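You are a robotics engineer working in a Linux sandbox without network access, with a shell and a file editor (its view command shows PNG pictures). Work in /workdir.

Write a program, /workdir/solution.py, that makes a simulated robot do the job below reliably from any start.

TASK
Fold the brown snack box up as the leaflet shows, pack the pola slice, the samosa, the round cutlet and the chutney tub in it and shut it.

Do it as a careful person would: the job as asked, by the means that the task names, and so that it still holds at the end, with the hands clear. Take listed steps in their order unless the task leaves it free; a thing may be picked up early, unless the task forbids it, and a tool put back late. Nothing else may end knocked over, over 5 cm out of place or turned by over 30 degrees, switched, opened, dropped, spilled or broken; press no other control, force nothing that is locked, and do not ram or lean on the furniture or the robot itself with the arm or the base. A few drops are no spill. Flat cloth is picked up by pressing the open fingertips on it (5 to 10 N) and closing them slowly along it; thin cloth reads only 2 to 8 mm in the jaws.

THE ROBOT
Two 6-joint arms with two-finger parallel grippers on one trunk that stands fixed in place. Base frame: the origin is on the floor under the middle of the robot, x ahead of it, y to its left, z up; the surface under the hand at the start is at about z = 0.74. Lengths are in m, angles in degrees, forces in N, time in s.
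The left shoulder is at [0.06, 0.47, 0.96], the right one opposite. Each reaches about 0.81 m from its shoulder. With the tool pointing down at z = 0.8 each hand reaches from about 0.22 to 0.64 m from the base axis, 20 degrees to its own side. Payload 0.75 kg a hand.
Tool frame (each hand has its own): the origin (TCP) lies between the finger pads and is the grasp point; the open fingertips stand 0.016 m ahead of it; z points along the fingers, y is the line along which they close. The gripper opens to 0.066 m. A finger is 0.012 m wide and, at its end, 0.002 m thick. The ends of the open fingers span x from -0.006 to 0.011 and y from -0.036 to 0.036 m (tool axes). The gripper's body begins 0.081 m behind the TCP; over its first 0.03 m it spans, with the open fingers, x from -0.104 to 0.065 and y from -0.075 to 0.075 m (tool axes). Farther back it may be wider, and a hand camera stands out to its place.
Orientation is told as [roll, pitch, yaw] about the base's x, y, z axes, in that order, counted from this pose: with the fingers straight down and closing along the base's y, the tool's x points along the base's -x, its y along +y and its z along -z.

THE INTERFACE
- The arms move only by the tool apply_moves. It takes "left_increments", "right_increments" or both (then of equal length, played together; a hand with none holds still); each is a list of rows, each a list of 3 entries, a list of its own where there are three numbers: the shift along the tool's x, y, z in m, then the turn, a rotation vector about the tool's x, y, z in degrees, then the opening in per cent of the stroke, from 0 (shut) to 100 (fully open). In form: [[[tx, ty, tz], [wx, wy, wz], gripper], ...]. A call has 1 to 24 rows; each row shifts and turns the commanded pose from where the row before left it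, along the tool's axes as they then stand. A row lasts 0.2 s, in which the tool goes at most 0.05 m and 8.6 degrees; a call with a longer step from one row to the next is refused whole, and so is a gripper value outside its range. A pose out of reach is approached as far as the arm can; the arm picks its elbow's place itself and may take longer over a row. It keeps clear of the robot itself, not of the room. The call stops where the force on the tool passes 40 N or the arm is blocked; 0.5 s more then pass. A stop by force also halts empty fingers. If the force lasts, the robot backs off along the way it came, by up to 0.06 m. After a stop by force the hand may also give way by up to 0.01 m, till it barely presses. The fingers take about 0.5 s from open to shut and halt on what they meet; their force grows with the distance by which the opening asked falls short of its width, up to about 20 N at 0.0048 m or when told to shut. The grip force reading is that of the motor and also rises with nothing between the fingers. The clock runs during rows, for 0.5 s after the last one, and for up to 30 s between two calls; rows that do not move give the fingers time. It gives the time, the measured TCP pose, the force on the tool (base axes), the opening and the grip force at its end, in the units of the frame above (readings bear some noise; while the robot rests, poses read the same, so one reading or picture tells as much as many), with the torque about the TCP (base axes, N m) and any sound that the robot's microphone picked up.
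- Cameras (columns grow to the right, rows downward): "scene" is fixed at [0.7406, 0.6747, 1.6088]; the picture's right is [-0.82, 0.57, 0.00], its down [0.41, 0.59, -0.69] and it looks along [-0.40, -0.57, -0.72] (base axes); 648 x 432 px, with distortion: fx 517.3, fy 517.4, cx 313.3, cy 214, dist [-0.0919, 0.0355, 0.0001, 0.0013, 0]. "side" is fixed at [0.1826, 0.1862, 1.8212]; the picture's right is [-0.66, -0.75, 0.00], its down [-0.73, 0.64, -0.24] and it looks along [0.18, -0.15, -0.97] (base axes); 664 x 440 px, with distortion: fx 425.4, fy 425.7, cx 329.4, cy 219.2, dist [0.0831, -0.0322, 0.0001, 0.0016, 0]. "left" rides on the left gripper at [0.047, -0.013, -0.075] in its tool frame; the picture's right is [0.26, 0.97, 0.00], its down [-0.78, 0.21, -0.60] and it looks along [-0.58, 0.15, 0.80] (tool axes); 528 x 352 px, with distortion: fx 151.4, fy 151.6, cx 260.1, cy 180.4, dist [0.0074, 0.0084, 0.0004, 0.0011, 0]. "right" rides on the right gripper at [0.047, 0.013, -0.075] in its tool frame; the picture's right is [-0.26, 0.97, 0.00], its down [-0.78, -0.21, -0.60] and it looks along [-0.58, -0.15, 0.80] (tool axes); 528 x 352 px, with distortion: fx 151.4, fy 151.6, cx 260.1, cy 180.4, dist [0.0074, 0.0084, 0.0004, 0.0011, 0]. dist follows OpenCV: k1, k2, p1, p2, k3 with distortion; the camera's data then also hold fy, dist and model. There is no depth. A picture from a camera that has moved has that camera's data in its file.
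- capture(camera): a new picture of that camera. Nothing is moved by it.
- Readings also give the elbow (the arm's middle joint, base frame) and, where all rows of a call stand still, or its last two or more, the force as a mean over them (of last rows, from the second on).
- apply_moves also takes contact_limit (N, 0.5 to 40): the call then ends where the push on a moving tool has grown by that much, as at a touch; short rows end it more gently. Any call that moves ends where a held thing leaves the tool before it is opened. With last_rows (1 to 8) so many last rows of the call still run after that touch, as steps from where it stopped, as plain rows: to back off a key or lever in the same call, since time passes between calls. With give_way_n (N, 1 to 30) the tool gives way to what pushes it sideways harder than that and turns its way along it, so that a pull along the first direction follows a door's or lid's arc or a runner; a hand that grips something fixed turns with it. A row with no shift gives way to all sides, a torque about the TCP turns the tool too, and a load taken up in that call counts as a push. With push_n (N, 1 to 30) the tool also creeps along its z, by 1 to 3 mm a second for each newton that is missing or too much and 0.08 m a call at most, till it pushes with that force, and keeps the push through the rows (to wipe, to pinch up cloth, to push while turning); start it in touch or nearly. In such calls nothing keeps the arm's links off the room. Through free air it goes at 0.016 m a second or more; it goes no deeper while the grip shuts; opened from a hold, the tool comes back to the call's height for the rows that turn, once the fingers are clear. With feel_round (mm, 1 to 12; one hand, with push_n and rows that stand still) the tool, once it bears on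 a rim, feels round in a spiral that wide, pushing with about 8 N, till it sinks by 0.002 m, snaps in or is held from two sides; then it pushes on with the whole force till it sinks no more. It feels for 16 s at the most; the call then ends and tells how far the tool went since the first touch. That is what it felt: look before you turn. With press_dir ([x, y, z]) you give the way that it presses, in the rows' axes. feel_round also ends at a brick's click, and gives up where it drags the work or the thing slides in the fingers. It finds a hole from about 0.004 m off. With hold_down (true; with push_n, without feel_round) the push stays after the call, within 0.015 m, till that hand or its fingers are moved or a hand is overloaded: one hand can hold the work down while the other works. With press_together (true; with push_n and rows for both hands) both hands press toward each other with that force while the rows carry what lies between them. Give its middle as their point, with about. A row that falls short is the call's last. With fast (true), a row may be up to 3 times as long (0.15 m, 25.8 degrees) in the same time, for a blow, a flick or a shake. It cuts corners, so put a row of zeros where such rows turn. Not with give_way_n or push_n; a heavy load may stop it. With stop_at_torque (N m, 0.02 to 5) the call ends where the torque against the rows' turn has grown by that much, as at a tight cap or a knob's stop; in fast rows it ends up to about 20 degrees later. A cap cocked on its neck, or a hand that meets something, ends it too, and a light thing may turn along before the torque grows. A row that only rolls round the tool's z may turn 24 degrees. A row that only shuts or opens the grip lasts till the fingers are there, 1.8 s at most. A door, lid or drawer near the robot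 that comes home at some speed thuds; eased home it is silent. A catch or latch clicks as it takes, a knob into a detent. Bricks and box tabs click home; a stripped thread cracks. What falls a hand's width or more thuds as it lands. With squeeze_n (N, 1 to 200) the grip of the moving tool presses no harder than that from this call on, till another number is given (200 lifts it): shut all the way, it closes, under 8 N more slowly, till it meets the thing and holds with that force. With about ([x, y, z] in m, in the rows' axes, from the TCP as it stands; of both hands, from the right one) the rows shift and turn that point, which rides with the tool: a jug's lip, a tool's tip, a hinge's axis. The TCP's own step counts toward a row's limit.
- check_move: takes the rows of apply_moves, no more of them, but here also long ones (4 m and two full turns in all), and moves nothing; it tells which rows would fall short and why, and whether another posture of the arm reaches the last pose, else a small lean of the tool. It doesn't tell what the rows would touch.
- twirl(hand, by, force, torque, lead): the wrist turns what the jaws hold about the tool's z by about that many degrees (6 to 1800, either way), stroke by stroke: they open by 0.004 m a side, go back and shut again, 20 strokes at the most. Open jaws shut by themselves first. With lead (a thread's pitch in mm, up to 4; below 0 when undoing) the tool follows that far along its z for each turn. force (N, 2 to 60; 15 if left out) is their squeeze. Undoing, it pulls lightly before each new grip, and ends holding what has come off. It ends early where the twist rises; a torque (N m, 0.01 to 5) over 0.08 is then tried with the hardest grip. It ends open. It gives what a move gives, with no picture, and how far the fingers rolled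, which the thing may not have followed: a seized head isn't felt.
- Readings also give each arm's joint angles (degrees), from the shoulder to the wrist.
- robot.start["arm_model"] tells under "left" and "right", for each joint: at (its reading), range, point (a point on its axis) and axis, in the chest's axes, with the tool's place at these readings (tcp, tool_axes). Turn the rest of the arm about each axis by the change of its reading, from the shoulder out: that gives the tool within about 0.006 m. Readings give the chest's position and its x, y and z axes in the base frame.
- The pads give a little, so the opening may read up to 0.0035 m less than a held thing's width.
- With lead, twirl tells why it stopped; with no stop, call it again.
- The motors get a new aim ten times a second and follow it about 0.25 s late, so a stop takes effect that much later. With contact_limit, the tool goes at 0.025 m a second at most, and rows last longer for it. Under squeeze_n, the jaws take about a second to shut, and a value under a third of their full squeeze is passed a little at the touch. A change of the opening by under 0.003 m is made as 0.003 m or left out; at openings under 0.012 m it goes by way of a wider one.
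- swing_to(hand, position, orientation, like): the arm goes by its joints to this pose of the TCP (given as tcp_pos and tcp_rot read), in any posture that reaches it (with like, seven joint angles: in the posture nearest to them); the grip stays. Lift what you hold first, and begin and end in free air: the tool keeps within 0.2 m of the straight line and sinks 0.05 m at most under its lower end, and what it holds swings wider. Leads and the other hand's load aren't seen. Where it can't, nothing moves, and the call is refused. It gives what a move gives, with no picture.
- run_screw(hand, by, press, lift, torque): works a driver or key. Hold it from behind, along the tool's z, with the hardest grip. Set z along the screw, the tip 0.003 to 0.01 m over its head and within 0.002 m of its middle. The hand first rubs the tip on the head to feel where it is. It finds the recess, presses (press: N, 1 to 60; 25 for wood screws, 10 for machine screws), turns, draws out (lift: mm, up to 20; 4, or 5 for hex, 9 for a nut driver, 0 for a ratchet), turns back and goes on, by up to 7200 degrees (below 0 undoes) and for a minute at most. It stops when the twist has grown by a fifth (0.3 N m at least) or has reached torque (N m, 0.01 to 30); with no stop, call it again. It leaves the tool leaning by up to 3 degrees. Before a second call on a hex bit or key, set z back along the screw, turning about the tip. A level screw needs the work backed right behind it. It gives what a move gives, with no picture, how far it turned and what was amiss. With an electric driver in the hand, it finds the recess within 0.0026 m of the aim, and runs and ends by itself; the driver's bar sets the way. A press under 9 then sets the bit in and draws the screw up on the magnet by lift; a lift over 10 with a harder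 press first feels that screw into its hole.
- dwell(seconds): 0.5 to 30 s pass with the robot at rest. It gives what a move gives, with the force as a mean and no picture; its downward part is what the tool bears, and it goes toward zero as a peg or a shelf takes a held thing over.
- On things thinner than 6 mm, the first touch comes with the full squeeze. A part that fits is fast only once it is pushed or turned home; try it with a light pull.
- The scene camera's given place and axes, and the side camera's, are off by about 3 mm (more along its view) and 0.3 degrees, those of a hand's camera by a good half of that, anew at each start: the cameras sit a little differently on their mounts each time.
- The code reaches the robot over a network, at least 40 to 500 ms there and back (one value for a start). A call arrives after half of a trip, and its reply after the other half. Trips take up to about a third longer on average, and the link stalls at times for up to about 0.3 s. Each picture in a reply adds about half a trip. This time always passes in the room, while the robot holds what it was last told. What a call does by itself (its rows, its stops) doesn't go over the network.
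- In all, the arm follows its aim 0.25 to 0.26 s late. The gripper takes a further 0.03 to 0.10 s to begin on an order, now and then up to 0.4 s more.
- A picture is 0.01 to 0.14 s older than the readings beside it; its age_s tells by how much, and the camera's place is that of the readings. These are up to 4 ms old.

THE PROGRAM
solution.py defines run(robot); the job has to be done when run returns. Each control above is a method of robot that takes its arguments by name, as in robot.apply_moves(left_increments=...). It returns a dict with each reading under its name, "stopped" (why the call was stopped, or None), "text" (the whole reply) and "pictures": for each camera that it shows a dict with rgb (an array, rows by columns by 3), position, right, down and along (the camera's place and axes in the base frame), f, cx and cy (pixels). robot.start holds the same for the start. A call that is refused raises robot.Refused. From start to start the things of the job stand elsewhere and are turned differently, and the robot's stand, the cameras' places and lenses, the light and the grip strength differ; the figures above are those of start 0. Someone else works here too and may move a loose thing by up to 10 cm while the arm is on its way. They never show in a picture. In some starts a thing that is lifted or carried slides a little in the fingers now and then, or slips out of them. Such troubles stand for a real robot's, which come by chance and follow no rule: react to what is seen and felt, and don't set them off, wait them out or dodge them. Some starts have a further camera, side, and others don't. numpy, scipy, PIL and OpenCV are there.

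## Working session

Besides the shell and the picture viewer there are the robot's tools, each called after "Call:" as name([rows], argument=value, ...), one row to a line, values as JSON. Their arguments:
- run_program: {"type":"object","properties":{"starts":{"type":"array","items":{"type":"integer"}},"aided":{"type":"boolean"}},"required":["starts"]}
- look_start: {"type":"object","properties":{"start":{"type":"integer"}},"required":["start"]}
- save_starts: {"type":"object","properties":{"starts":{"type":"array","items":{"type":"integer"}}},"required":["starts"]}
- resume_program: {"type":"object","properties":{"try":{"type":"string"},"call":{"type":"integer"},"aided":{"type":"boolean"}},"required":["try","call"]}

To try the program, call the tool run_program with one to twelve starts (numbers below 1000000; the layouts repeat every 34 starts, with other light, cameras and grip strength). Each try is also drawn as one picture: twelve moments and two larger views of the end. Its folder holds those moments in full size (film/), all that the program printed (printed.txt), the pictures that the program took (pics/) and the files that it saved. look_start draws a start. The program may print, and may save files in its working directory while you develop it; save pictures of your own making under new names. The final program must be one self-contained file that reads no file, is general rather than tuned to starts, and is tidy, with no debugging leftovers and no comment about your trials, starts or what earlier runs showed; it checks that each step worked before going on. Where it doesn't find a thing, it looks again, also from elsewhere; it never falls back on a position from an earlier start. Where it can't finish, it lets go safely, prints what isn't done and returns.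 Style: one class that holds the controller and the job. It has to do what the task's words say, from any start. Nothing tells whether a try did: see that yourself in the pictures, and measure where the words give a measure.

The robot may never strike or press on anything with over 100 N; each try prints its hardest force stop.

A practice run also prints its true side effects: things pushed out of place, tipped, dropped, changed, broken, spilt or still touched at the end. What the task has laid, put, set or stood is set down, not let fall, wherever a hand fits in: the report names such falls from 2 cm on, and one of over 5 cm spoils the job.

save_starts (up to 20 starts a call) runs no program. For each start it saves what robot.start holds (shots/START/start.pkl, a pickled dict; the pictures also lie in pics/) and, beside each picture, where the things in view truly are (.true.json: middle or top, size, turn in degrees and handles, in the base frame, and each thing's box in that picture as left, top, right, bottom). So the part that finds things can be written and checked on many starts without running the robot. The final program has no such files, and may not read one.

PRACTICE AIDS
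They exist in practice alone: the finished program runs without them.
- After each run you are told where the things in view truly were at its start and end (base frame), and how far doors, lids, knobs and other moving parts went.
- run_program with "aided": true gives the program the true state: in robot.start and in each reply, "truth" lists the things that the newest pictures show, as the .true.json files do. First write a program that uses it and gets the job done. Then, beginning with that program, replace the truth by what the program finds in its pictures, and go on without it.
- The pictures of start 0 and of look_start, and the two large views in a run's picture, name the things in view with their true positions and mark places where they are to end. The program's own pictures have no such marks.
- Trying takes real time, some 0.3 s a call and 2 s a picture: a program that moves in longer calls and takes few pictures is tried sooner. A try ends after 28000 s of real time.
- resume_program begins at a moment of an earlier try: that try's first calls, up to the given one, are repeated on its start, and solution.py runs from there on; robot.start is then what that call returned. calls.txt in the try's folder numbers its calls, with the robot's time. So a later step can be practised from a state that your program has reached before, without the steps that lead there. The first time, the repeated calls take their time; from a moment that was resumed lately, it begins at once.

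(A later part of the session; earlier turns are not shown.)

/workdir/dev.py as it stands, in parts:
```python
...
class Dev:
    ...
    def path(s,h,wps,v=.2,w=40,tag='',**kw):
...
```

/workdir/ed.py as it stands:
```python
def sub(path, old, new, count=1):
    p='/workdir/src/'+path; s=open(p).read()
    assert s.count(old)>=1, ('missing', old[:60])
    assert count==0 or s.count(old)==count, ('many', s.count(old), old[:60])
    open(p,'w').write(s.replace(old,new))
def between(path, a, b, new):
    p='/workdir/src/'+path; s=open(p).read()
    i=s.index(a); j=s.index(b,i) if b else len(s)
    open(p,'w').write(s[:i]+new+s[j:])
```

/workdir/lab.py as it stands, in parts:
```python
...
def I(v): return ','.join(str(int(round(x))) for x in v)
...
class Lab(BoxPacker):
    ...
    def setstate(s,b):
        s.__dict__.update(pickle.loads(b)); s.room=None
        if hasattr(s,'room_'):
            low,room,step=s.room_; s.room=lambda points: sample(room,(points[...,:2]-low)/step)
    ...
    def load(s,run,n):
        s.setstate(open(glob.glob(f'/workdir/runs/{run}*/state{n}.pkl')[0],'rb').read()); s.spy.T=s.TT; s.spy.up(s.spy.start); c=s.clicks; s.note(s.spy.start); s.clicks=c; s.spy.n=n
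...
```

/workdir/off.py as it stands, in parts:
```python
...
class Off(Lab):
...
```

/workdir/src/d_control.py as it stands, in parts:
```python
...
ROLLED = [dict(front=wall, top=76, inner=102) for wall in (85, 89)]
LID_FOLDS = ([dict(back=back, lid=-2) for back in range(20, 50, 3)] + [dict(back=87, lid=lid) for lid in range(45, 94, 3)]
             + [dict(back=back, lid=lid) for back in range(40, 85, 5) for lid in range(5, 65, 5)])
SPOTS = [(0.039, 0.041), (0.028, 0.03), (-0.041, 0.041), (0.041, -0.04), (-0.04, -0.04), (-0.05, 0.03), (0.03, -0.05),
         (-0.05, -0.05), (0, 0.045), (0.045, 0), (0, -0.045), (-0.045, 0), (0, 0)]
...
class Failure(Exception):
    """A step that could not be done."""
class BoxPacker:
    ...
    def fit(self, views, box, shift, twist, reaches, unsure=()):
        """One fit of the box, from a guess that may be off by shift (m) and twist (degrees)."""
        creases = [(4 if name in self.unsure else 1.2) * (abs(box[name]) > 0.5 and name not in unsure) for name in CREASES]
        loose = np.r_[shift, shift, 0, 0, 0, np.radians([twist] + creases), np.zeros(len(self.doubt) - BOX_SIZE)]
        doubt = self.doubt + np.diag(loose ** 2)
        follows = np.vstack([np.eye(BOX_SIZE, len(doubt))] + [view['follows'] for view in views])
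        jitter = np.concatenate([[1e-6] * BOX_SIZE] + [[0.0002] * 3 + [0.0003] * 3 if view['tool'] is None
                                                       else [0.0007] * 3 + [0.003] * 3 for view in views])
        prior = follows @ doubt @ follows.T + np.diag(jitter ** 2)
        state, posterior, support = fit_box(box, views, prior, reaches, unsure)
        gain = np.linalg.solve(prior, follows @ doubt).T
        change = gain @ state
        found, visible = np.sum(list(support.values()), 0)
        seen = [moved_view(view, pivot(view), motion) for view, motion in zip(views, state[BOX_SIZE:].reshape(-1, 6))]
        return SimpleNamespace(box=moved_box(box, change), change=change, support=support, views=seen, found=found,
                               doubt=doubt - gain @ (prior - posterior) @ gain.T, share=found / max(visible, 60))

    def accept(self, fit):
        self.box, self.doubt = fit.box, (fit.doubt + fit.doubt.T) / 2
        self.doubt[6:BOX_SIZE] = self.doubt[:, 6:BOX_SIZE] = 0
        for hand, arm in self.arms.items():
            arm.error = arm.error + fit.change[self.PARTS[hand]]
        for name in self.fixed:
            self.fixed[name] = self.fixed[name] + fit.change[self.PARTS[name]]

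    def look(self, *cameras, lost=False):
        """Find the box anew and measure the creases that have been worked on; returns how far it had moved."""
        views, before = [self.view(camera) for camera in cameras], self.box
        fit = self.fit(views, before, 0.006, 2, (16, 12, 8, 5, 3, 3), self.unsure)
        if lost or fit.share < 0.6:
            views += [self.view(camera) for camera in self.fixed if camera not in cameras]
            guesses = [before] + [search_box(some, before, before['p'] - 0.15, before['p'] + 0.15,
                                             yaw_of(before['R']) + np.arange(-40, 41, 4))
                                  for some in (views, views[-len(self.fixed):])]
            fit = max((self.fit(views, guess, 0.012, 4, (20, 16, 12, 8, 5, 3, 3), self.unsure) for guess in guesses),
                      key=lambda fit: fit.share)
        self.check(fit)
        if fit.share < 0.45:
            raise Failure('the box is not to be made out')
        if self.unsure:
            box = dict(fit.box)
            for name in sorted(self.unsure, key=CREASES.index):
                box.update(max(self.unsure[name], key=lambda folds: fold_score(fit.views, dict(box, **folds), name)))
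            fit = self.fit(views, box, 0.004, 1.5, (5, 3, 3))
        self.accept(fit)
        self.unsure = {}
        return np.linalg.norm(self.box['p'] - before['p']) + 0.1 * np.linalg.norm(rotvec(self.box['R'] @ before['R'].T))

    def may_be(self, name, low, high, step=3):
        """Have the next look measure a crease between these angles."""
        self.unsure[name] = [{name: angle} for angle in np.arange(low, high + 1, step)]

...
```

```bash
cd /workdir && cat src/a_geom.py && cat lab.py res.sh fresh.sh ob.sh
```

```text
import functools
from types import SimpleNamespace

import cv2
import numpy as np
from scipy.spatial import ConvexHull
from scipy.spatial.transform import Rotation

X, Y, Z = np.eye(3)
TABLE = 0.74            # height of the table top
CARD = 0.003            # thickness of the card
STROKE = 0.066          # widest opening of a gripper
DOWN = np.diag([-1.0, 1.0, -1.0])


# ---------------------------------------------------------------- geometry

def unit(v):
    v = np.asarray(v, float)
    return v / np.maximum(np.linalg.norm(v, axis=-1, keepdims=True), 1e-12)


def spin(vector):
    """Rotation matrix of a rotation vector in radians."""
    return Rotation.from_rotvec(vector).as_matrix()


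def turn(axis, degrees):
    return spin(unit(axis) * np.radians(degrees))


def rotvec(matrix):
    return Rotation.from_matrix(matrix).as_rotvec()


def from_rpy(angles):
    return Rotation.from_euler('xyz', angles, degrees=True).as_matrix() @ DOWN


def _panels():
    """The blank's panels: parent, a point of the crease, the way out from it, outline (flat, mm)."""
    def mirrored(half):
        return half + [(-x, y) for x, y in reversed(half)]

    table = {
        'base': (None, (0, 0), (0, 1), mirrored([(96.5, -101.5), (96.5, 101.5)])),
        'front': ('base', (0, -101.5), (0, -1), mirrored([(96.5, -149.5), (96.5, -101.5)])),
        'top': ('front', (0, -149.5), (0, -1), mirrored([(93.5, -156), (93.5, -149.5)])),
        'inner': ('top', (0, -156), (0, -1), mirrored([(90.5, -202.5), (93.5, -156)])),
        'back': ('base', (0, 101.5), (0, 1), mirrored([(96.5, 101.5), (96.5, 149.5)])),
        'lid': ('back', (0, 149.5), (0, 1), mirrored([(92, 149.5), (92, 343.5)])),
        'tuck': ('lid', (0, 343.5), (0, 1), mirrored([(85.5, 343.5), (75.5, 383.5)])),
    }
    for s, tag in ((-1, 'near'), (1, 'far')):
        for name, parent, crease, out, outline in (
                ('side', 'base', (96.5, 0), (1, 0), [(96.5, -98.5), (144, -98.5), (144, 98.5), (96.5, 98.5)]),
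                ('front ear', tag + ' side', (120, -98.5), (0, -1),
                 [(99.5, -157.5), (133, -157.5), (142, -137), (142, -98.5), (99.5, -98.5)]),
                ('back ear', tag + ' side', (120, 98.5), (0, 1),
                 [(99.5, 98.5), (142, 98.5), (142, 135), (132, 154.5), (99.5, 154.5)]),
                ('wing', 'lid', (92, 250), (1, 0),
                 [(92, 156.5), (101, 159.5), (110, 167), (121, 181), (131.5, 200), (131.5, 320.5), (92, 336.5)])):
            points = [(s * x, y) for x, y in outline][::s]
            table[f'{tag} {name}'] = (parent, (s * crease[0], crease[1]), (s * out[0], out[1]), points)

    def lift(points):
        points = np.array(points, float)
        return np.concatenate([points, np.zeros(points.shape[:-1] + (1,))], -1)

    return {name: dict(parent=parent, crease=lift(crease) / 1000, out=lift(out), axis=np.cross(lift(out), Z),
                       outline=lift(outline) / 1000)
            for name, (parent, crease, out, outline) in table.items()}


PANELS = _panels()
NAMES = list(PANELS)
CREASES = NAMES[1:]
BOX_SIZE = 6 + len(CREASES)


def _chain(name):
    return [] if name == 'base' else _chain(PANELS[name]['parent']) + [name]


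MOVED_BY = np.array([[crease in _chain(name) for crease in CREASES] for name in NAMES])


def panel_frames(box):
    """Rotation and shift that take each panel from the flat blank to its place in the base frame."""
    frames = {'base': (box['R'], box['p'])}
    for name in CREASES:
        panel = PANELS[name]
        R, t = frames[panel['parent']]
        fold = turn(panel['axis'], box[name])
        frames[name] = (R @ fold, t + R @ (panel['crease'] - fold @ panel['crease']))
    return frames


def flat_box(x, y, yaw):
    return dict({name: 0.0 for name in CREASES}, p=np.array([x, y, TABLE + CARD / 2]), R=turn(Z, yaw))


def moved_box(box, change):
    moved = dict(box, p=box['p'] + change[:3], R=spin(change[3:6]) @ box['R'])
    moved.update({name: box[name] + np.degrees(angle) for name, angle in zip(CREASES, change[6:])})
    return moved


def yaw_of(R):
    return np.degrees(np.arctan2(R[1, 0], R[0, 0]))


def _rim_samples(step=0.006):
    """Points along all panel edges and slots: panel, place, outward normal, panel joined there (or -1)."""
    rows = []

    def along(index, a, b, joined):
        length = np.linalg.norm(b - a)
        count = max(1, int(length / step))
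        for t in (np.arange(count) + 0.5) / count:
            point = a + t * (b - a)
            normal = np.cross(unit(b - a), Z)
            rows.append((index, point, normal, joined(point + 0.001 * normal)))

    def neighbour(point):
        for index, name in enumerate(NAMES):
            if cv2.pointPolygonTest(PANELS[name]['outline'][:, :2].astype('f') * 1000,
                                    tuple(point[:2] * 1000), False) > 0:
                return index
        return -1

    for index, name in enumerate(NAMES):
        outline = PANELS[name]['outline']
        for a, b in zip(outline, np.roll(outline, -1, 0)):
            along(index, a, b, neighbour)
    for s in (-1, 1):
        slot = np.array([[-18, -2.2, 0], [-18, 2.2, 0], [18, 2.2, 0], [18, -2.2, 0]]) / 1000 + [s * 0.053, -0.095, 0]
        for a, b in zip(slot, np.roll(slot, -1, 0)):
            along(0, a, b, lambda point: -2)
    index, point, normal, joined = (np.array(column) for column in zip(*rows))
    tab = (index == NAMES.index('inner')) & (normal[:, 1] < -0.9) & (abs(abs(point[:, 0]) - 0.0525) < 0.017)
    point[tab, 1] -= 0.003
    return index, point, normal, joined


RIM_PANEL, RIM_POINT, RIM_NORMAL, RIM_JOINED = _rim_samples()


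def card_points(box):
    """Points along the edges of all panels and half way in from them, in the base frame."""
    points = []
    for name, (R, t) in panel_frames(box).items():
        rim = RIM_POINT[RIM_PANEL == NAMES.index(name)]
        points.append(np.r_[rim, (rim[::2] + rim.mean(0)) / 2] @ R.T + t)
    return np.concatenate(points)


FINGER = np.array([(x, y, z) for xs, ys, z in (((-2, 8), (0, 2), 16), ((-15, 25), (5, 26), -40),
                                               ((-17, 31), (6, 29), -55), ((-10, 24), (7, 29), -66))
                   for x in xs for y in ys]) / 1000


def finger_points(side, opening):
    """Corners of one finger in the tool frame."""
    return (FINGER + [0, opening / 2, 0]) * [1, side, 1]


HAND = np.array([(x, y, z) for z in (-0.081, -0.111)
                 for x, y in ((-0.104, -0.03), (-0.104, 0.03), (0.065, -0.04), (0.065, 0.04),
                              (-0.02, -0.075), (-0.02, 0.075), (0.03, -0.075), (0.03, 0.075))])
FINGER_FACES = ConvexHull(FINGER).equations
HAND_FACES = ConvexHull(np.r_[HAND, HAND * [0.7, 1, 1] - 0.06 * Z]).equations


def hand_gap(pose, opening, points):
    """About how far the nearest of these points is from the fingers and the gripper's body."""
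    local = (points - pose['p']) @ pose['R']
    folded = np.c_[local[:, 0], abs(local[:, 1]) - opening / 2, local[:, 2]]
    return min((where @ faces[:, :3].T + faces[:, 3]).max(1).min()
               for where, faces in ((folded, FINGER_FACES), (local, HAND_FACES)))


def crease_frame(box, name, along=0.0):
    """A point on a crease, the ways out from it, along it and up from its parent, and its flap's length and angle."""
    panel = PANELS[name]
    R, t = panel_frames(box)[panel['parent']]
    return SimpleNamespace(hinge=t + R @ (panel['crease'] + along * panel['axis']), out=R @ panel['out'],
                           axis=R @ panel['axis'], up=R[:, 2], angle=box[name],
                           length=((panel['outline'] - panel['crease']) @ panel['out']).max())


def in_plane(crease, out, up, angle=0.0):
    """A point across a crease, turned about it with the flap."""
    return crease.hinge + turn(crease.axis, angle) @ (out * crease.out + up * crease.up)


def jaws_across(crease, tilt, flip, lean):
    """Tool axes with the jaws closing across a crease, tilted inward about it and leaning along it."""
    across = turn(crease.axis, tilt) @ crease.out
    along = turn(across, lean) @ turn(crease.axis, tilt) @ -crease.up
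    return np.array([np.cross(flip * across, along), flip * across, along]).T


def curl_plan(length, angle, most, goal):
    """How far inside a crease one fingertip stands, and the flap's angle, tool's tilt and opening that curl it."""
    def edge(fold):
        return (length - 0.5j * CARD) * np.exp(1j * np.radians(fold))

    inset = min(STROKE - 0.005 - edge(angle).real, length + 0.003)
    foot = -inset + 0.5j * CARD
    overlap, way = (edge(angle) - foot).imag + 0.002, []
    for fold in np.linspace(angle, goal, 2 + int((goal - angle) / 6)):
        span = edge(fold) - foot
        tilt = np.degrees(np.angle(span) - np.arcsin(min(overlap / abs(span), 1)))
        tilt = min(most, max(tilt, np.interp(fold, [min(angle, 55), 110], [-2, most])))
        jaw = np.exp(1j * np.radians(tilt))
        width = (span / jaw).real - 0.09 * (span / jaw).imag
        if fold - tilt > 85:
            face = np.exp(1j * np.radians(fold - 90))
            width = (CARD / 2 - (foot / face).real) / (jaw / face).real
            if way and ((span / jaw).real < 0.005 or abs(foot + width * jaw) < 0.012):
                break
        way.append((fold, tilt, width))
    return inset, np.array(way)


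def tip_at(point, R, y=0.0):
    """The pose that puts the lowest part of the fingers' ends, at y in the tool frame, on a point."""
    return dict(p=point - R @ [0.003 + 0.005 * np.clip(-8 * R[2, 0], -1, 1), y, 0.016], R=R)


def pressing(pose, point, force):
    """The pose with the load that it takes to exert a force at a point."""
    return dict(pose, load=np.r_[force, np.cross(point - pose['p'], force)])


import os,sys,pickle,glob,time,traceback
exec(compile(''.join(open(f).read() for f in sorted(glob.glob('/workdir/src/[a-y]_*.py'))),'ALL','exec'))
np.set_printoptions(precision=4,suppress=True,linewidth=220)
TN={'front':'front wall','top':'wall top','inner':'inner wall','back':'back wall','lid':'lid','tuck':'lid flap','near side':'left side','far side':'right side','near front ear':'left front ear','far front ear':'right front ear','near back ear':'left back ear','far back ear':'right back ear','near wing':'left lid wing','far wing':'right lid wing'}
def I(v): return ','.join(str(int(round(x))) for x in v)
def short(k): return ''.join(w[0] for w in k.split()) if ' ' in k else k
def draw(view,box,scale=1):
    im=cv2.resize(view['rgb'].clip(0,255).astype('u1')[...,::-1],None,fx=scale,fy=scale,interpolation=cv2.INTER_CUBIC)
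    r=visible_rims(view,panel_frames(box))
    if len(r['index']):
        off,cl=find_edges(view,r,3)
        for p,b,o,c in zip(r['pixel'],r['bare'],off,cl):
            col=((0,255,0) if b else (255,255,0)) if c>.3 and abs(o)<1.6 else (0,0,255)
            cv2.circle(im,tuple(np.round(((p+.5)*scale-.5)*16).astype(int)),int(14*scale**.5),col,-1,cv2.LINE_AA,4)
    cs,_=cv2.findContours(cv2.resize(view['hidden'],None,fx=scale,fy=scale).astype('u1'),0,2); cv2.drawContours(im,cs,-1,(255,0,255),1)
    return im
class Spy:
    def __init__(s,robot):
        s.r=robot; s.start=robot.start; s.Refused=robot.Refused; s.T={}; s.n=0; s.up(robot.start); s.pics=[]
    def up(s,r):
        for t in r.get('truth') or []: s.T[t['name'].replace('brown snack box','').strip()]=t
    def __getattr__(s,k):
        def f(**kw):
            r=getattr(s.r,k)(**kw); s.up(r); s.n+=1
            if k=='capture': s.pics.append((kw['camera'],r['pictures'][kw['camera']]))
            if r.get('stopped') or 'out of reach' in r['text']: print('   !!',s.n,k,str(r.get('stopped'))[:(260 if 'held' in str(r.get('stopped')) else 90)],[l[20:260] for l in r['text'].split('\n') if 'reach' in l])
            snd=[l for l in r['text'].split('\n') if 'heard' in l]
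            if snd: print('   ~~',s.n,snd)
            return r
        return f
class Lab(BoxPacker):
    def __init__(s,robot,run=None,n=0):
        sys.stdout=open('out.txt','w',buffering=1); s.spy=s.robot=Spy(robot); s.k=0; s.done=0; s.last={}; s.t0=time.time()
        if run: s.load(run,n)
        else: super().__init__(s.spy)
    def tbox(s,box=None):
        T=s.spy.T; b=dict(box or s.box or flat_box(0,0,0))
        if '' in T: b['p']=np.array(T['']['centre'][:2]+[.7415]); b['R']=turn(Z,T['']['yaw'])
        for k,n in TN.items():
            if n in T: b[k]=T[n]['now']
        return b
    def ang(s):
        T=s.spy.T
        if '' not in T: return ''
        b=T['']; now={short(k):T[n]['now'] for k,n in TN.items() if n in T}; now['T']=np.array(b['centre'][:2]+[b['yaw']/1e3])*1e3; now['tilt']=b['tilt']
        ch=[k for k in now if np.max(abs(now[k]-s.last.get(k,0)))>.9]; s.last.update({k:now[k] for k in ch})
        return ' '.join(f"{k}={I(np.atleast_1d(now[k]))}" for k in ch)
    def trace(s,h,tag=''):
        if s.box is None: return print(tag)
        r=s.reading; p,R=s.pose(h); a,A=s.aimed(h); Rb=s.box['R']
        print(f"{s.spy.n:3d} {tag} {h[0]}",I(Rb.T@(p-s.at(0,0,0))*1e3),'e',I(Rb.T@(p-a)*1e3),'F',I(Rb.T@r[h+'_wrist_force']),'o',round(r[h+'_opening']*1e3,1),s.ang())
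        if 'TROUBLE' in tag and 'stopped' not in tag: print('   ',' < '.join(f.name for f in traceback.extract_tb(sys.exc_info()[2])[::-1][:4]))
    show=trace
    def check(s,fit):
        if fit.share<.6: print(f'   weak {fit.found:.0f} {fit.share:.2f} views {len(fit.views)}'); [cv2.imwrite(f'weak{s.spy.n:04d}_{i}.jpg',draw(v,fit.box,1.5)) for i,v in enumerate(fit.views)]
    def accept(s,fit):
        old=s.box or fit.box; super().accept(fit); b=s.box; t=s.tbox()
        if s.room is None or not hasattr(s,'bias'): s.bias=b['p']-t['p']
        bad=(np.linalg.norm((b['p']-t['p']-s.bias)[:2])>.0045 or any(abs(b[k]-t[k])>6 for k in s.unsure) or fit.share<.55) and '' in s.spy.T
        print(f"{s.spy.n:3d} {'BADFIT' if bad else 'FIT'} {fit.found:.0f} {fit.share:.2f} d",I((b['p']-t['p']-s.bias)[:2]*1e3),round(yaw_of(b['R'])-yaw_of(t['R']),1),' '.join(f"{short(k)}={b[k]:.0f}/{t[k]:.0f}"+'!'*int(abs(b[k]-t[k])>5) for k in CREASES if k in s.unsure or (abs(b[k]-t[k])>9 and '' in s.spy.T) or abs(b[k]-old[k])>4))
        for i,v in enumerate(fit.views): cv2.imwrite(f'fit{s.spy.n:04d}_{i}.jpg',draw(v,b,1.5))
    def look(s,*c,**k):
        st=s.state(); s.spy.pics=[]
        try: return super().look(*c,**k)
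        finally: pickle.dump((st,{k:v for k,v in s.reading.items() if k!='pictures'},c,s.spy.pics,s.tbox()),open(f'look{s.spy.n:04d}.pkl','wb'))
    def state(s):
        d={k:v for k,v in s.__dict__.items() if k not in('robot','spy','reading','room','t0')}
        if s.room is not None: d['room_']=[c.cell_contents for c in s.room.__closure__]
        return pickle.dumps(dict(d,TT=s.spy.T))
    def setstate(s,b):
        s.__dict__.update(pickle.loads(b)); s.room=None
        if hasattr(s,'room_'):
            low,room,step=s.room_; s.room=lambda points: sample(room,(points[...,:2]-low)/step)
    def dump(s):
        open(f'state{s.spy.n}.pkl','wb').write(s.state()); print('dump',s.spy.n,'step',s.done,f'real {time.time()-s.t0:.0f}s')
    def load(s,run,n):
        s.setstate(open(glob.glob(f'/workdir/runs/{run}*/state{n}.pkl')[0],'rb').read()); s.spy.T=s.TT; s.spy.up(s.spy.start); c=s.clicks; s.note(s.spy.start); s.clicks=c; s.spy.n=n
    def go(s,upto=99,tries=3):
        steps=s.steps()
        while s.done<min(upto,len(steps)):
            print('==',steps[s.done][0])
            if s.attempt(steps[s.done][1],tries): print('GAVE UP'); break
            s.done+=1; s.dump()
        if s.done==len(steps): s.withdraw(); print('DONE')
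def which(robot):
    t=robot.start['time']; best=[]
    for f in sorted(glob.glob('/workdir/runs/*/state*.pkl'))[::-1]:
        d,n=f.split('/')[-2],int(f.split('state')[-1][:-4])
        try: l=[x for x in open(f'/workdir/runs/{d}/calls.txt') if x.startswith(f'{n} ')]
        except OSError: continue
        if l: best.append((abs(float(l[0].split()[1])-t),d,n))
    e,d,n=min(best,key=lambda b:b[0]); assert e<.8,(e,d,n,t)
    return d,n
#!/bin/bash
# usage: res.sh upto tries  -> solution.py resumes from a dump
cat > /workdir/solution.py <<EOT
import sys; sys.path.insert(0,'/workdir')
from lab import *
def run(robot):
    s=Lab(robot,*which(robot)); s.go($1,${2:-3})
EOT
#!/bin/bash
cat > /workdir/solution.py <<EOT
import sys; sys.path.insert(0,'/workdir')
from lab import *
def run(robot):
    Lab(robot).go($1,${2:-3})
EOT
#!/bin/bash
# usage: ob.sh N [keep-regex] [from] [max lines]
for r in $(ls -d runs/* | tail -$1); do echo "#### $r"; sed -n "/${3:-.}/,\$p" $r/out.txt | grep -E "==|TROUBLE|BADFIT|!!|~~|GAVE|DONE|dump|Error|${2:-zzz}" | cut -c1-150 | head -${4:-60}; tail -3 $r/printed.txt; done
```

```bash
cd /workdir && ./ob.sh 3 '.' 'shutting' 26; ls runs/121_start0/film | head -30
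```

```text
#### runs/121_start0
== shutting the lid
857 FIT 113 0.72 d -2,0 -0.4 
861 stop r 1,-111,18 e 1,1,1 F -2,-4,17 o 60.1 T=386,38,0
865 risen l 1,65,155 e 1,2,-1 F -3,4,2 o 60.1 back=90 lid=27
868 pushed l 1,16,107 e 1,1,0 F -3,4,2 o 60.1 lid=65 T=386,35,0
870 FIT 155 0.87 d 0,-1 -0.2 lid=65/65
   !! 872 apply_moves None ['ach, approached as far as the arm can: row 1 (row 1: the arm would meet the other arm; short by 0.021 m and 2.0 degrees)'
872 TROUBLE the right arm was stopped l 17,39,94 e 0,0,0 F -3,20,-7 o 60.1 back=89 lid=68 T=388,36,0
   !! 873 apply_moves None ['ch, approached as far as the arm can: row 1 (row 1: the arm would meet the other arm; short by 0.013 m and 2.0 degrees)']
   !! 874 apply_moves None ['ch, approached as far as the arm can: row 1 (row 1: the arm would meet the other arm; short by 0.014 m and 2.0 degrees)']
   !! 875 apply_moves None ['ch, approached as far as the arm can: row 1 (row 1: the arm would meet the other arm; short by 0.014 m and 2.0 degrees)']
   weak 67 0.52 views 3
886 FIT 222 0.86 d -2,2 -0.3 back=82/77 lid=49/53
889 risen l 1,33,133 e 1,0,-2 F -3,4,1 o 60.1 back=84 lid=54 T=372,15,1
890 pushed l 0,13,106 e 0,-1,-1 F -2,3,3 o 60.1 back=89 lid=67
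895 FIT 196 0.87 d -1,0 -0.6 lid=67/68
   !! 897 apply_moves None ['ach, approached as far as the arm can: row 1 (row 1: the arm would meet the other arm; short by 0.016 m and 1.0 degrees)'
897 TROUBLE the right arm was stopped l 18,36,93 e 0,0,0 F -2,19,-6 o 60.1 lid=70 T=373,16,0
   !! 898 apply_moves None ['ch, approached as far as the arm can: row 1 (row 1: the arm would meet the other arm; short by 0.015 m and 2.0 degrees)']
   !! 899 apply_moves None ['ch, approached as far as the arm can: row 1 (row 1: the arm would meet the other arm; short by 0.014 m and 2.0 degrees)']
   !! 900 apply_moves None ['ch, approached as far as the arm can: row 1 (row 1: the arm would meet the other arm; short by 0.014 m and 2.0 degrees)']
   weak 59 0.50 views 3
910 BADFIT 194 0.75 d -1,6 -0.1 back=84/76! lid=47/55!
913 risen l 0,34,134 e 0,-1,-3 F -2,4,1 o 60.1 back=81 lid=57 T=360,0,2
914 pushed l 1,13,107 e 1,-1,0 F -3,5,3 o 60.1 back=86 lid=69
919 FIT 191 0.84 d -2,1 -0.5 lid=67/70
#### runs/121_start5
== shutting the lid
815 FIT 99 0.70 d -2,3 -0.5 
822 stop r -1,-112,18 e -1,1,1 F 0,-3,15 o 60.2 back=32 T=384,37,0
826 risen l 0,65,154 e 0,3,-2 F -4,4,0 o 59.9 back=90 lid=28 T=384,36,0
829 pushed l 0,16,106 e 0,2,-1 F -3,4,2 o 59.9 lid=65 fbe=90 T=383,32,0
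832 FIT 167 0.94 d -1,1 -0.3 lid=64/66
838 astride r 6,-81,130 e 9,-8,3 F 7,-2,2 o 45.9 lid=67 T=385,33,0
847 stop l 0,111,18 e 0,-2,1 F -2,3,13 o 59.9 back=85 lid=71 tuck=77 fbe=89 T=374,29,-1
848 tuck r -14,-68,113 e -11,7,3 F 3,0,1 o 34.7 lid=75 tuck=122
849 down 165 r -14,-69,103 e -11,9,4 F 1,-2,3 o 35.0 back=86 lid=77 tuck=121
   !! 850 apply_moves stopped in row 2 (right hand): the held thing left the tool; the commanded pose is now the measured one []
850 TROUBLE the right arm was stopped l -1,111,18 e 0,0,0 F -1,1,1 o 59.9 lid=80 tuck=125
   weak 52 0.60 views 3
863 FIT 215 0.86 d -1,0 -0.3 back=69/72 lid=60/58 tuck=62/74!
866 risen l 7,21,126 e 7,0,7 F -3,7,8 o 59.9 back=64 lid=61 tuck=73 nbe=93 fbe=90 fw=95 T=369,-67,2
867 pushed l 8,13,119 e 8,-1,11 F -4,7,10 o 59.9 back=66 nw=87 T=371,-77,2
   weak 54 0.49 views 3
872 BADFIT 86 0.38 d -1,0 0.1 back=90/62! lid=48/62! tuck=62/125!
872 TROUBLE the box has moved l 1,98,115 e 11,4,8 F -4,14,14 o 59.9 back=62 tuck=125 T=374,-79,2
    approach < tuck_in < shut_lid < attempt
   weak 114 0.45 views 3
880 TROUBLE the box is not to be made out l -17,31,213 e -1,0,-1 F -5,10,-1 o 65.0 back=69 lid=58 tuck=75 T=356,-79,3
    look < look < recover < attempt
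GAVE UP
#### runs/121_start9
== shutting the lid
878 FIT 118 0.74 d -1,0 -0.0 
885 stop r 0,-112,16 e 0,0,-2 F 0,-2,12 o 60.1 T=386,31,0
889 risen l 2,65,154 e 2,3,-2 F -3,4,0 o 59.9 back=90 lid=27 T=386,30,0
892 pushed l -1,16,106 e -1,2,-1 F -2,3,2 o 59.9 lid=64 fbe=90 T=386,23,0
895 FIT 160 0.90 d 1,1 0.0 lid=63/65
   !! 899 apply_moves stopped in row 1 (right hand): the arm was blocked (hand on the other arm); the commanded  []
899 TROUBLE the right arm was stopped l 10,41,93 e 0,0,0 F 0,1,1 o 60.1 lid=68 T=387,23,0
   weak 74 0.52 views 3
912 BADFIT 208 0.65 d -1,1 -0.4 back=65/48! lid=51/71! nbe=91/105! fbe=91/102!
915 risen l 3,23,145 e 3,-7,14 F -1,2,11 o 59.9 back=5 lid=100 tuck=110 nbe=90 fbe=89 nw=91 T=311,-38,3
916 pushed l 4,-1,141 e 4,-15,34 F 0,-2,23 o 59.9 lid=107 tuck=104 fbe=127 nw=94 T=311,-37,3
   weak 80 0.52 views 3
921 BADFIT 164 0.54 d -2,0 -0.5 back=91/5! lid=59/106! tuck=62/105! fbe=91/123!
   !! 923 apply_moves None ['ach, approached as far as the arm can: row 1 (row 1: the arm would meet the other arm; short by 0.025 m and 2.0 degrees)'
923 TROUBLE the right arm was stopped l 22,2,140 e 0,0,0 F -4,9,24 o 59.9 fbe=122 nw=95 fw=97
   !! 924 apply_moves None ['ch, approached as far as the arm can: row 9 (row 9: the arm would meet the other arm; short by 0.011 m and 0.0 degrees)']
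   !! 925 apply_moves None ['ch, approached as far as the arm can: row 1 (row 1: the arm would meet the other arm; short by 0.015 m and 2.0 degrees)']
   !! 926 apply_moves None ['ch, approached as far as the arm can: row 1 (row 1: the arm would meet the other arm; short by 0.017 m and 2.0 degrees)']
936 BADFIT 191 0.60 d -3,2 0.2 back=88/5! lid=87/59!
dump 936 step 13 real 1116s
DONE
00_0s.png
01_115s.png
02_208s.png
03_416s.png
04_617s.png
05_803s.png
06_1024s.png
07_1318s.png
08_1427s.png
09_1608s.png
10_1720s.png
11_1790s.png
```

```bash
cd /workdir && sed -n '/shutting/,$p' runs/120_start17/out.txt | cut -c1-150 | head -30; cat src/g_pack.py
```

```text
== shutting the lid
773 FIT 109 0.67 d -3,-2 -0.0 
777 stop r 1,-111,18 e 1,2,0 F 0,0,13 o 60.1 back=30 T=382,65,0
781 risen l -1,72,151 e -1,4,-3 F -3,4,1 o 60.1 back=90 lid=28
784 pushed l -1,23,103 e -1,3,-2 F -3,3,2 o 60.1 lid=65 fbe=90 T=382,61,0
787 FIT 148 0.94 d -1,-4 -0.1 lid=67/66
791 astride r -3,-73,125 e 0,1,-1 F 4,7,0 o 46.1 back=90 lid=70 tuck=57
801 stop l -1,117,15 e -1,-1,0 F -3,5,16 o 60.2 back=86 lid=72 tuck=61 T=383,56,0
802 tuck r -3,-74,110 e 0,1,-1 F 4,1,0 o 34.9 back=86 lid=77 tuck=111 T=382,56,0
803 down 165 r -3,-77,99 e 0,1,-1 F 1,-2,3 o 34.6 lid=80
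804 down 168 r -2,-79,91 e 1,1,0 F -2,-7,1 o 34.6 lid=82 tuck=106
805 down 171 r -3,-79,83 e 0,2,0 F -1,-4,2 o 32.8 back=86 lid=84 tuck=111
806 press (172, -25, 1) r -6,-87,77 e -3,4,0 F -2,-2,2 o 54.0 tuck=90 T=382,54,-1
807 press (174, -10, 2) r -3,-89,79 e 0,1,-1 F -2,-4,2 o 54.0 lid=87
808 press (178, 0, 3) r -4,-89,71 e -1,0,-1 F -3,-5,2 o 53.9 lid=91 tuck=88
809 press (181, 0, 4) r -5,-90,61 e -2,-1,-3 F -3,-3,5 o 53.8 back=88 lid=94 tuck=86
817 FIT 306 0.80 d -1,-2 0.6 back=87/88
dump 817 step 13 real 534s
DONE
    # ------------------------------------------------------------ packing

    def spot_food(self, name, views, low, high, step=0.002):
        """The clearest sight of a food between two corners, on whatever it lies, or None."""
        view, seen = max(((view, match_food(view, name, low, high, BOARD, step)) for view in views),
                         key=lambda pair: pair[1].score)
        if seen.score < 0.55:
            return None
        around = np.c_[seen.p[:2] + _ring(0.04), np.full(24, BOARD)]
        pixels = project(view, around)[0][None]
        white = (sample(view['warm'], pixels, 1.0) < 0.3) & (sample(view['light'], pixels) > 4.4)
        inside = abs((seen.p - self.box['p']) @ self.box['R'])[:2].max() < 0.095
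        if inside or white.mean() < 0.15:
            seen = match_food(view, name, seen.p - 0.015, seen.p + 0.015, TABLE + CARD * inside, step)
        seen.inside = inside
        return seen

    def find_food(self, name, hint=None):
        """Find a food with the fixed cameras or by looking over the table, and then from close by."""
        hand, low, high = 'right', (0.2, -0.55), (0.78, 0.3)
        for point in (hint, None, (0.35, -0.2), (0.55, -0.2), self.box['p'], (0.4, -0.4), (0.6, -0.35), (0.3, -0.05)):
            if point is not None:
                self.view_from(hand, np.r_[point[:2], TABLE], 0.1 if point is hint else 0.17)
            if point is hint:
                seen = hint is not None and self.spot_food(name, [self.view(hand)], hint - 0.05, hint + 0.05)
            else:
                views = [self.view(camera) for camera in (hand, *self.fixed)[point is None:]]
                seen = self.spot_food(name, views, low, high)
                if seen:
                    self.view_from(hand, seen.p, 0.1)
                    seen = self.spot_food(name, [self.view(hand)], seen.p - 0.05, seen.p + 0.05)
            if seen:
                return seen
        raise Failure(f'the {name} is not to be seen')

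    def in_box(self, points):
        """Points of the table's plane in the box's frame."""
        return (points - self.box['p'][:2]) @ self.box['R'][:2, :2]

    def plan_carry(self, name, seen):
        """The easiest grip on a food with which it can also be set down in a free part of the box."""
        arm, food = self.arms['right'], FOODS[name]
        card = card_points(self.box)
        card = card[card[:, 2] > TABLE + 0.012]
        packed = [self.box['p'][:2] + outline @ self.box['R'][:2, :2].T for outline in self.packed.values()]
        around = np.concatenate([card] + [np.c_[outline, np.full(len(outline), TABLE + z)]
                                          for outline in packed for z in (0.01, 0.025)])
        spots = [spot for spot in (self.at(x, y, CARD) for x, y in SPOTS)
                 if all(gap(outline, [spot]) > 0.025 for outline in packed)]
        options = sorted(((lean, tilt) for lean in (0, 12, -12, 22, -22, 30, -30, 37, -37, 43, -43)
                          for tilt in (0, 8, -8, 15, -15, 22, -22)), key=lambda way: abs(way[0]) + 4 * abs(way[1]))

        def grip(p, yaw, way, middle, lean, tilt):
            R = turn(Z, yaw + way - 90) @ turn(X, tilt) @ turn(Y, lean) @ DOWN
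            point = p + turn(Z, yaw) @ middle + (0.011 + 0.012 * np.sin(np.radians(abs(tilt)))) * Z
            return dict(p=point - R @ [0.003, 0, 0.009], R=R)

        def effort(pose, opening, rise):
            """How awkward it is to go down to a pose, or None where that is out of reach or touches something."""
            if np.linalg.norm(pose['p'] - 0.19 * pose['R'][:, 2] - arm.points[1]) > 0.68:
                return None
            if any(hand_gap(pose, opening, around - up * Z) < 0.005 for up in (0, 0.015, 0.03)):
                return None
            joints = track(arm, [pose, dict(pose, p=pose['p'] + rise * Z)], 14)
            return None if joints is None else abs(np.degrees(joints[0, 5])) / 6 - min(np.degrees(joints[0, 2]), 60)

        @functools.cache
        def picks(lean, tilt):
            found = [(cost, way + flip, middle, width) for way, middle, width in food.grips for flip in (0, 180)
                     if (cost := effort(grip(seen.p, seen.yaw, way + flip, middle, lean, tilt), width + 0.014, 0.04)) is not None]
            return sorted(found, key=lambda pick: pick[0])[:2]

        for spot in spots:
            for lean, tilt in options:
                for _, way, middle, width in picks(lean, tilt):
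                    places = []
                    for yaw in range(0, 360, 15):
                        local = food_outline(name, np.zeros(3), yaw - yaw_of(self.box['R']))
                        p = spot - self.box['R'] @ np.r_[(local.max(0) + local.min(0)) / 2, 0]
                        outline, pose = food_outline(name, p, yaw), grip(p, yaw, way, middle, lean, tilt / 2)
                        if (abs(self.in_box(outline)).max() < 0.083 and all(gap(other, outline) > 0.005 for other in packed)
                                and (cost := effort(pose, width + 0.012, 0.06)) is not None):
                            places.append((cost, yaw, pose))
                    if places:
                        return (grip(seen.p, seen.yaw, way, middle, lean, tilt),
                                min(places, key=lambda place: place[:2])[2], width)
        raise Failure(f'the {name} cannot be reached')

    def set_down(self, pose):
        """Lower a held food until it rests, let it go and draw the fingers out."""
        hand = 'right'
        self.follow(hand, [dict(pose, p=pose['p'] + 0.05 * Z)], speed=0.08)
        self.settle(hand)
        self.follow(hand, [dict(p=pose['p'] + 0.015 * Z)], speed=0.08)
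        self.follow(hand, [dict(p=pose['p'] - 0.0015 * Z), dict(rows=2)], speed=0.03)
        self.trace(hand, 'set')
        self.follow(hand, [dict(opening=max(self.reading[hand + '_opening'], 0.03) + 0.011, rows=5)], squeeze_n=200)
        self.arms[hand].laden = False
        p, R = self.aimed(hand)
        self.follow(hand, [dict(p=p - 0.03 * R[:, 2]), dict(p=p - 0.03 * R[:, 2] + 0.045 * Z)], speed=0.07)

    def carry(self, name, seen):
        """Take a food gently to its place in the box and set it down; returns that place."""
        hand, period = 'right', FOODS[name].period
        pick, place, width = self.plan_carry(name, seen)
        self.travel(hand, pick['p'] + 0.04 * Z, pick['R'], STROKE)
        self.settle(hand)
        again = self.spot_food(name, [self.view(hand)], seen.p - 0.012, seen.p + 0.012, 0.001)
        self.trace(hand, f'again {again and (again.p - seen.p, again.yaw - seen.yaw, again.score)}')
        if not again or abs((again.yaw - seen.yaw + period / 2) % period - period / 2) > 15:
            raise Failure(f'the {name} has moved')
        pick['p'] = pick['p'] + again.p - seen.p
        self.follow(hand, [dict(p=pick['p'] + 0.026 * Z, opening=min(STROKE, width + (0.014 if seen.inside else 0.024)))],
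                    speed=0.06)
        self.settle(hand)
        self.follow(hand, [pick], speed=0.05)
        self.follow(hand, [dict(opening=0, rows=9)], squeeze_n=4)
        self.trace(hand, 'grip')

        def check_grip():
            if self.reading[hand + '_opening'] < 0.55 * width:
                raise Failure(f'the {name} is not in the fingers')

        check_grip()
        self.arms[hand].laden, planned = True, self.box
        try:
            self.follow(hand, [dict(p=pick['p'] + 0.012 * Z), dict(rows=3)], speed=0.04)
            check_grip()
            self.travel(hand, place['p'] + 0.06 * Z, place['R'], None, place['p'][2] + 0.06 - TABLE, True)
            check_grip()
            self.look(hand)
            swivel = self.box['R'] @ planned['R'].T
            place = dict(p=self.box['p'] + swivel @ (place['p'] - planned['p']), R=swivel @ place['R'])
            if track(self.arms[hand], [dict(place, p=place['p'] + 0.05 * Z), place], 10) is None:
                raise Failure('the box has moved')
        except Failure:
            self.follow(hand, [dict(opening=0, rows=3)], squeeze_n=4)
            if self.reading[hand + '_opening'] > 0.55 * width:
                self.travel(hand, pick['p'] + 0.05 * Z, pick['R'], None, 0.085, True)
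                self.set_down(pick)
            raise
        self.set_down(place)
        return place['p']

    def pack(self, name):
        """Bring a food into the box, and see that it lies there."""
        self.place_box('packing')
        seen = self.find_food(name)
        self.trace('right', f'seen {name} {seen}')
        if not (seen.inside and abs(self.in_box(food_outline(name, seen.p, seen.yaw))).max() < 0.088):
            seen = self.find_food(name, self.carry(name, seen))
            self.trace('right', f'seen {name} {seen}')
        outline = self.in_box(food_outline(name, seen.p, seen.yaw))
        if abs(outline).max() > 0.094:
            raise Failure(f'the {name} is not in the box')
        self.packed[name] = outline
```

```bash
cd /workdir && grep -n "^def " src/b_vision.py src/c_arm.py && sed -n '/^def fold_score/,/^def search_box/p' src/b_vision.py | head -40; cat off.py; ls runs/121_start9/*.pkl | tail -8
```

```text
src/b_vision.py:3:def camera_pose(picture):
src/b_vision.py:8:def make_view(picture, mount=None, opening=0.0, laden=False):
src/b_vision.py:34:def project(view, points):
src/b_vision.py:47:def rays(view, pixels):
src/b_vision.py:53:def sample(image, pixels, outside=0.0):
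src/b_vision.py:58:def pivot(view):
src/b_vision.py:62:def moved_view(view, about, motion):
src/b_vision.py:71:def panel_hits(frames, origin, directions):
src/b_vision.py:87:def visible_rims(view, frames):
src/b_vision.py:135:def find_creases(view, rims, reach):
src/b_vision.py:154:def find_edges(view, rims, reach):
src/b_vision.py:186:def fit_box(box, views, prior, reaches, unsure):
src/b_vision.py:236:def fold_score(views, box, name):
src/b_vision.py:250:def ground_pixels(view, low, high, z, step):
src/b_vision.py:257:def against_wood(view):
src/b_vision.py:265:def materials(view):
src/b_vision.py:273:def search_box(views, box, low, high, yaws, step=0.004):
src/b_vision.py:294:def map_table(views, box, step=0.005):
src/b_vision.py:309:def _ring(radius, count=24, start=0, span=360, centre=(0, 0)):
src/b_vision.py:314:def _food(colour, height, period, outline, grips):
src/b_vision.py:332:def food_colour(view, colour):
src/b_vision.py:341:def match_food(view, name, low, high, floor, step):
src/b_vision.py:367:def food_outline(name, p, yaw):
src/b_vision.py:371:def gap(outline, points):
src/c_arm.py:11:def make_arm(start, hand):
src/c_arm.py:26:def forward(arm, q):
src/c_arm.py:37:def inverse(arm, p, R, q):
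src/c_arm.py:50:def true_pose(arm, q):
src/c_arm.py:57:def joints_for(arm, p, R, q):
src/c_arm.py:64:def allowed(arm, q, p, R, bend):
src/c_arm.py:72:def posture(arm, p, R, bend=22):
src/c_arm.py:82:def track(arm, poses, bend=22):
src/c_arm.py:99:def give(arm, q, load):
src/c_arm.py:110:def cross_matrix(v):
def fold_score(views, box, name):
    """How well the edges of the panels that a crease moves lie on edges in the pictures."""
    frames, score = panel_frames(box), 0.0
    for view in views:
        rims = visible_rims(view, frames)
        own = MOVED_BY[RIM_PANEL[rims['index']], CREASES.index(name)] & ~rims['crease']
        if own.any():
            rims = {key: value[own] for key, value in rims.items()}
            offset, clear = find_edges(view, rims, 4)
            shown = sample(view['known'], rims['pixel'][:, None])[:, 0] > 0.9
            score += np.sum(rims['weight'] * (clear / (1 + (offset / 2.5) ** 2) - 0.25 * shown))
    return score


def ground_pixels(view, low, high, z, step):
    """Pixels of a level grid of points between two corners; rows run along y and columns along x."""
    x, y = (np.arange(a, b, step) for a, b in zip(low, high))
    pixels, depth = project(view, np.stack(np.broadcast_arrays(x[None, :], y[:, None], z), -1))
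    return np.where(depth[..., None] > 0.02, pixels, -10)


def against_wood(view):
    """By how much each pixel is redder, yellower and lighter than the table's wood in the same picture."""
    red = (view['warm'] - view['tan']) / 2
    colours = np.array([red, view['warm'] - red, view['light']])
    wood = (red > 0.25) & (colours[1] > 0.15) & (view['tan'] < 0) & (view['hidden'] == 0)
    return colours - (np.median(colours[:, wood], 1) if wood.sum() > 2000 else np.array([0.36, 0.31, 4.4]))[:, None, None]


def materials(view):
    """Masks of the pixels that show card, that show card or wood, and that show anything but the dark robot."""
    red, yellow, light = against_wood(view)
    known = (view['hidden'] == 0) & ((light > -0.25) | (view['warm'] > 0.45))
    brown = known & (view['warm'] > 0.27) & (yellow < 0.16)
    return [mask.astype('f') for mask in (brown & (yellow - red > 0.08), brown, known)]


def search_box(views, box, low, high, yaws, step=0.004):
from lab import *
class Off(Lab):
    def __init__(s,run,n):
        s.setstate(open(glob.glob(f'/workdir/runs/{run}*/state{n}.pkl')[0],'rb').read())
runs/121_start9/state456.pkl
runs/121_start9/state736.pkl
runs/121_start9/state752.pkl
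runs/121_start9/state788.pkl
runs/121_start9/state817.pkl
runs/121_start9/state845.pkl
runs/121_start9/state876.pkl
runs/121_start9/state936.pkl
```

```bash
cd /workdir && cat > /tmp/e.py <<'EOF'
from ed import *
between('d_control.py','LID_FOLDS = (','SPOTS = [','''LID_FOLDS = [dict(back=back, lid=lid) for back in range(7, 90, 8) for lid in np.arange(-2, 183 - back, 2.5) if lid < 110]
''')
sub('d_control.py','''        creases = [(4 if name in self.unsure else 1.2) * (abs(box[name]) > 0.5 and name not in unsure) for name in CREASES]
''','''        worked = {name for folds in self.unsure.values() for name in folds[0]}
        creases = [(4 if name in worked else 1.2) * (abs(box[name]) > 0.5 and name not in unsure) for name in CREASES]
''')
sub('d_control.py','''        if fit.share < 0.45:
            raise Failure('the box is not to be made out')
        if self.unsure:
            box = dict(fit.box)
''','''        share = fit.share
        if self.unsure:
            box = dict(fit.box)
''')
sub('d_control.py','''            fit = self.fit(views, box, 0.004, 1.5, (5, 3, 3))
''','''            fit = self.fit(views, box, 0.004, 1.5, (5, 3, 3))
        if max(share, fit.share) < 0.45:
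            raise Failure('the box is not to be made out')
''')
EOF
python3 /tmp/e.py; cat > /tmp/t.py <<'EOF'
import sys; sys.path.insert(0,'/workdir')
from off import *
import lab
print(len(LID_FOLDS))
class Fake:
    def __init__(s,pics): s.p=dict(pics); s.n=0
    def capture(s,camera): return dict(pictures={camera:s.p[camera]})
for f in sys.argv[1:]:
    st,rd,cams,pics,tb=pickle.load(open(f,'rb'))
    for use in (None,'fixed','scene'):
        s=Off.__new__(Off); s.setstate(st); s.reading=rd; s.robot=Fake(pics)
        s.check=lambda fit:None; s.accept=lambda fit:(BoxPacker.accept(s,fit),setattr(s,'ff',fit))
        s.unsure={'back':LID_FOLDS}; s.may_be('tuck',45,105,6)
        c=cams if use is None else tuple(s.fixed) if use=='fixed' else ('scene',)
        if use=='scene':
            if len(s.fixed)==1: continue
            s.fixed={'scene':s.fixed['scene']}
        t=time.time()
        try: BoxPacker.look(s,*c)
        except (Failure,KeyError) as e: print(f[-25:],c,e); continue
        b=s.box
        print(f[-25:],c,f'{s.ff.share:.2f}',I((b['p']-tb['p'])[:2]*1e3),' '.join(f"{k}={b[k]:.0f}/{tb[k]:.0f}" for k in ('back','lid','tuck')),f'{time.time()-t:.0f}s')
EOF
timeout 560 python3 /tmp/t.py runs/121_start9/look0912.pkl runs/121_start9/look0936.pkl runs/121_start5/look0863.pkl runs/121_start5/look0880.pkl runs/121_start0/look0886.pkl runs/121_start0/look0910.pkl runs/120_start17/look0817.pkl
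```

```text
488
s/121_start9/look0912.pkl ('left', 'scene', 'side') 0.85 -2,-1 back=42/48 lid=77/71 tuck=57/61 12s
s/121_start9/look0912.pkl ('scene', 'side') 0.81 -2,-1 back=43/48 lid=76/71 tuck=56/61 8s
s/121_start9/look0912.pkl ('scene',) 0.88 -2,-1 back=41/48 lid=78/71 tuck=58/61 4s
s/121_start9/look0936.pkl ('left', 'scene', 'side') 0.78 -2,1 back=14/5 lid=61/59 tuck=59/64 12s
s/121_start9/look0936.pkl ('scene', 'side') 0.80 -3,0 back=11/5 lid=64/59 tuck=60/64 8s
s/121_start9/look0936.pkl ('scene',) 0.85 -3,0 back=31/5 lid=46/59 tuck=51/64 4s
s/121_start5/look0863.pkl ('left', 'scene', 'side') 0.87 0,-1 back=70/72 lid=59/58 tuck=76/74 13s
s/121_start5/look0863.pkl ('scene', 'side') 0.84 0,-2 back=68/72 lid=61/58 tuck=73/74 9s
s/121_start5/look0863.pkl ('scene',) 0.80 0,-3 back=63/72 lid=67/58 tuck=68/74 5s
s/121_start5/look0880.pkl ('left', 'scene', 'side') 0.83 0,-3 back=65/69 lid=61/58 tuck=75/75 11s
s/121_start5/look0880.pkl ('scene', 'side') 0.74 0,-3 back=65/69 lid=61/58 tuck=61/75 7s
s/121_start5/look0880.pkl ('scene',) 0.58 5,-6 back=69/69 lid=65/58 tuck=65/75 4s
s/121_start0/look0886.pkl ('left', 'scene', 'side') 0.86 -2,2 back=78/77 lid=52/53 tuck=57/54 12s
s/121_start0/look0886.pkl ('scene', 'side') 0.82 -2,1 back=77/77 lid=53/53 tuck=57/54 8s
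s/121_start0/look0886.pkl ('scene',) 0.79 -2,1 back=78/77 lid=52/53 tuck=57/54 4s
s/121_start0/look0910.pkl ('left', 'scene', 'side') 0.85 -2,2 back=78/76 lid=53/55 tuck=56/54 12s
s/121_start0/look0910.pkl ('scene', 'side') 0.79 -1,2 back=77/76 lid=54/55 tuck=60/54 8s
s/121_start0/look0910.pkl ('scene',) 0.73 0,1 back=72/76 lid=59/55 tuck=51/54 4s
/120_start17/look0817.pkl ('right', 'scene', 'side') 0.83 -4,2 back=87/88 lid=91/94 tuck=73/85 11s
/120_start17/look0817.pkl ('scene', 'side') 0.75 -5,2 back=87/88 lid=80/94 tuck=96/85 8s
/120_start17/look0817.pkl ('scene',) 0.78 -4,2 back=88/88 lid=76/94 tuck=58/85 4s
```

```bash
cd /workdir && cat > /tmp/e.py <<'EOF'
from ed import *
sub('b_vision.py','''    """How well the edges of the panels that a crease moves lie on edges in the pictures."""
''','''    """How well the edges of the panels that a crease moves lie on edges in the pictures; the lid may hide any panel."""
''')
sub('b_vision.py','''        own = MOVED_BY[RIM_PANEL[rims['index']], CREASES.index(name)] & ~rims['crease']
''','''        own = (MOVED_BY[RIM_PANEL[rims['index']], CREASES.index(name)] | (name == 'back')) & ~rims['crease']
''')
EOF
python3 /tmp/e.py; timeout 560 python3 /tmp/t.py runs/121_start9/look0912.pkl runs/121_start9/look0936.pkl runs/121_start5/look0880.pkl runs/121_start0/look0910.pkl runs/120_start17/look0817.pkl
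```

```text
488
s/121_start9/look0912.pkl ('left', 'scene', 'side') 0.85 -2,-1 back=42/48 lid=77/71 tuck=57/61 12s
s/121_start9/look0912.pkl ('scene', 'side') 0.81 -2,-1 back=43/48 lid=76/71 tuck=56/61 9s
s/121_start9/look0912.pkl ('scene',) 0.88 -2,-1 back=41/48 lid=78/71 tuck=58/61 4s
s/121_start9/look0936.pkl ('left', 'scene', 'side') 0.78 -2,1 back=14/5 lid=61/59 tuck=59/64 12s
s/121_start9/look0936.pkl ('scene', 'side') 0.80 -3,0 back=11/5 lid=64/59 tuck=60/64 8s
s/121_start9/look0936.pkl ('scene',) 0.85 -3,0 back=31/5 lid=46/59 tuck=51/64 4s
s/121_start5/look0880.pkl ('left', 'scene', 'side') 0.83 0,-3 back=65/69 lid=61/58 tuck=75/75 11s
s/121_start5/look0880.pkl ('scene', 'side') 0.74 0,-3 back=65/69 lid=61/58 tuck=61/75 8s
s/121_start5/look0880.pkl ('scene',) 0.61 5,-5 back=79/69 lid=53/58 tuck=81/75 4s
s/121_start0/look0910.pkl ('left', 'scene', 'side') 0.85 -2,2 back=78/76 lid=53/55 tuck=56/54 12s
s/121_start0/look0910.pkl ('scene', 'side') 0.79 -1,2 back=77/76 lid=54/55 tuck=60/54 8s
s/121_start0/look0910.pkl ('scene',) 0.76 -1,1 back=79/76 lid=51/55 tuck=61/54 4s
/120_start17/look0817.pkl ('right', 'scene', 'side') 0.83 -4,2 back=87/88 lid=91/94 tuck=73/85 12s
/120_start17/look0817.pkl ('scene', 'side') 0.74 -5,2 back=87/88 lid=75/94 tuck=79/85 8s
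/120_start17/look0817.pkl ('scene',) 0.78 -4,2 back=88/88 lid=74/94 tuck=64/85 4s
```

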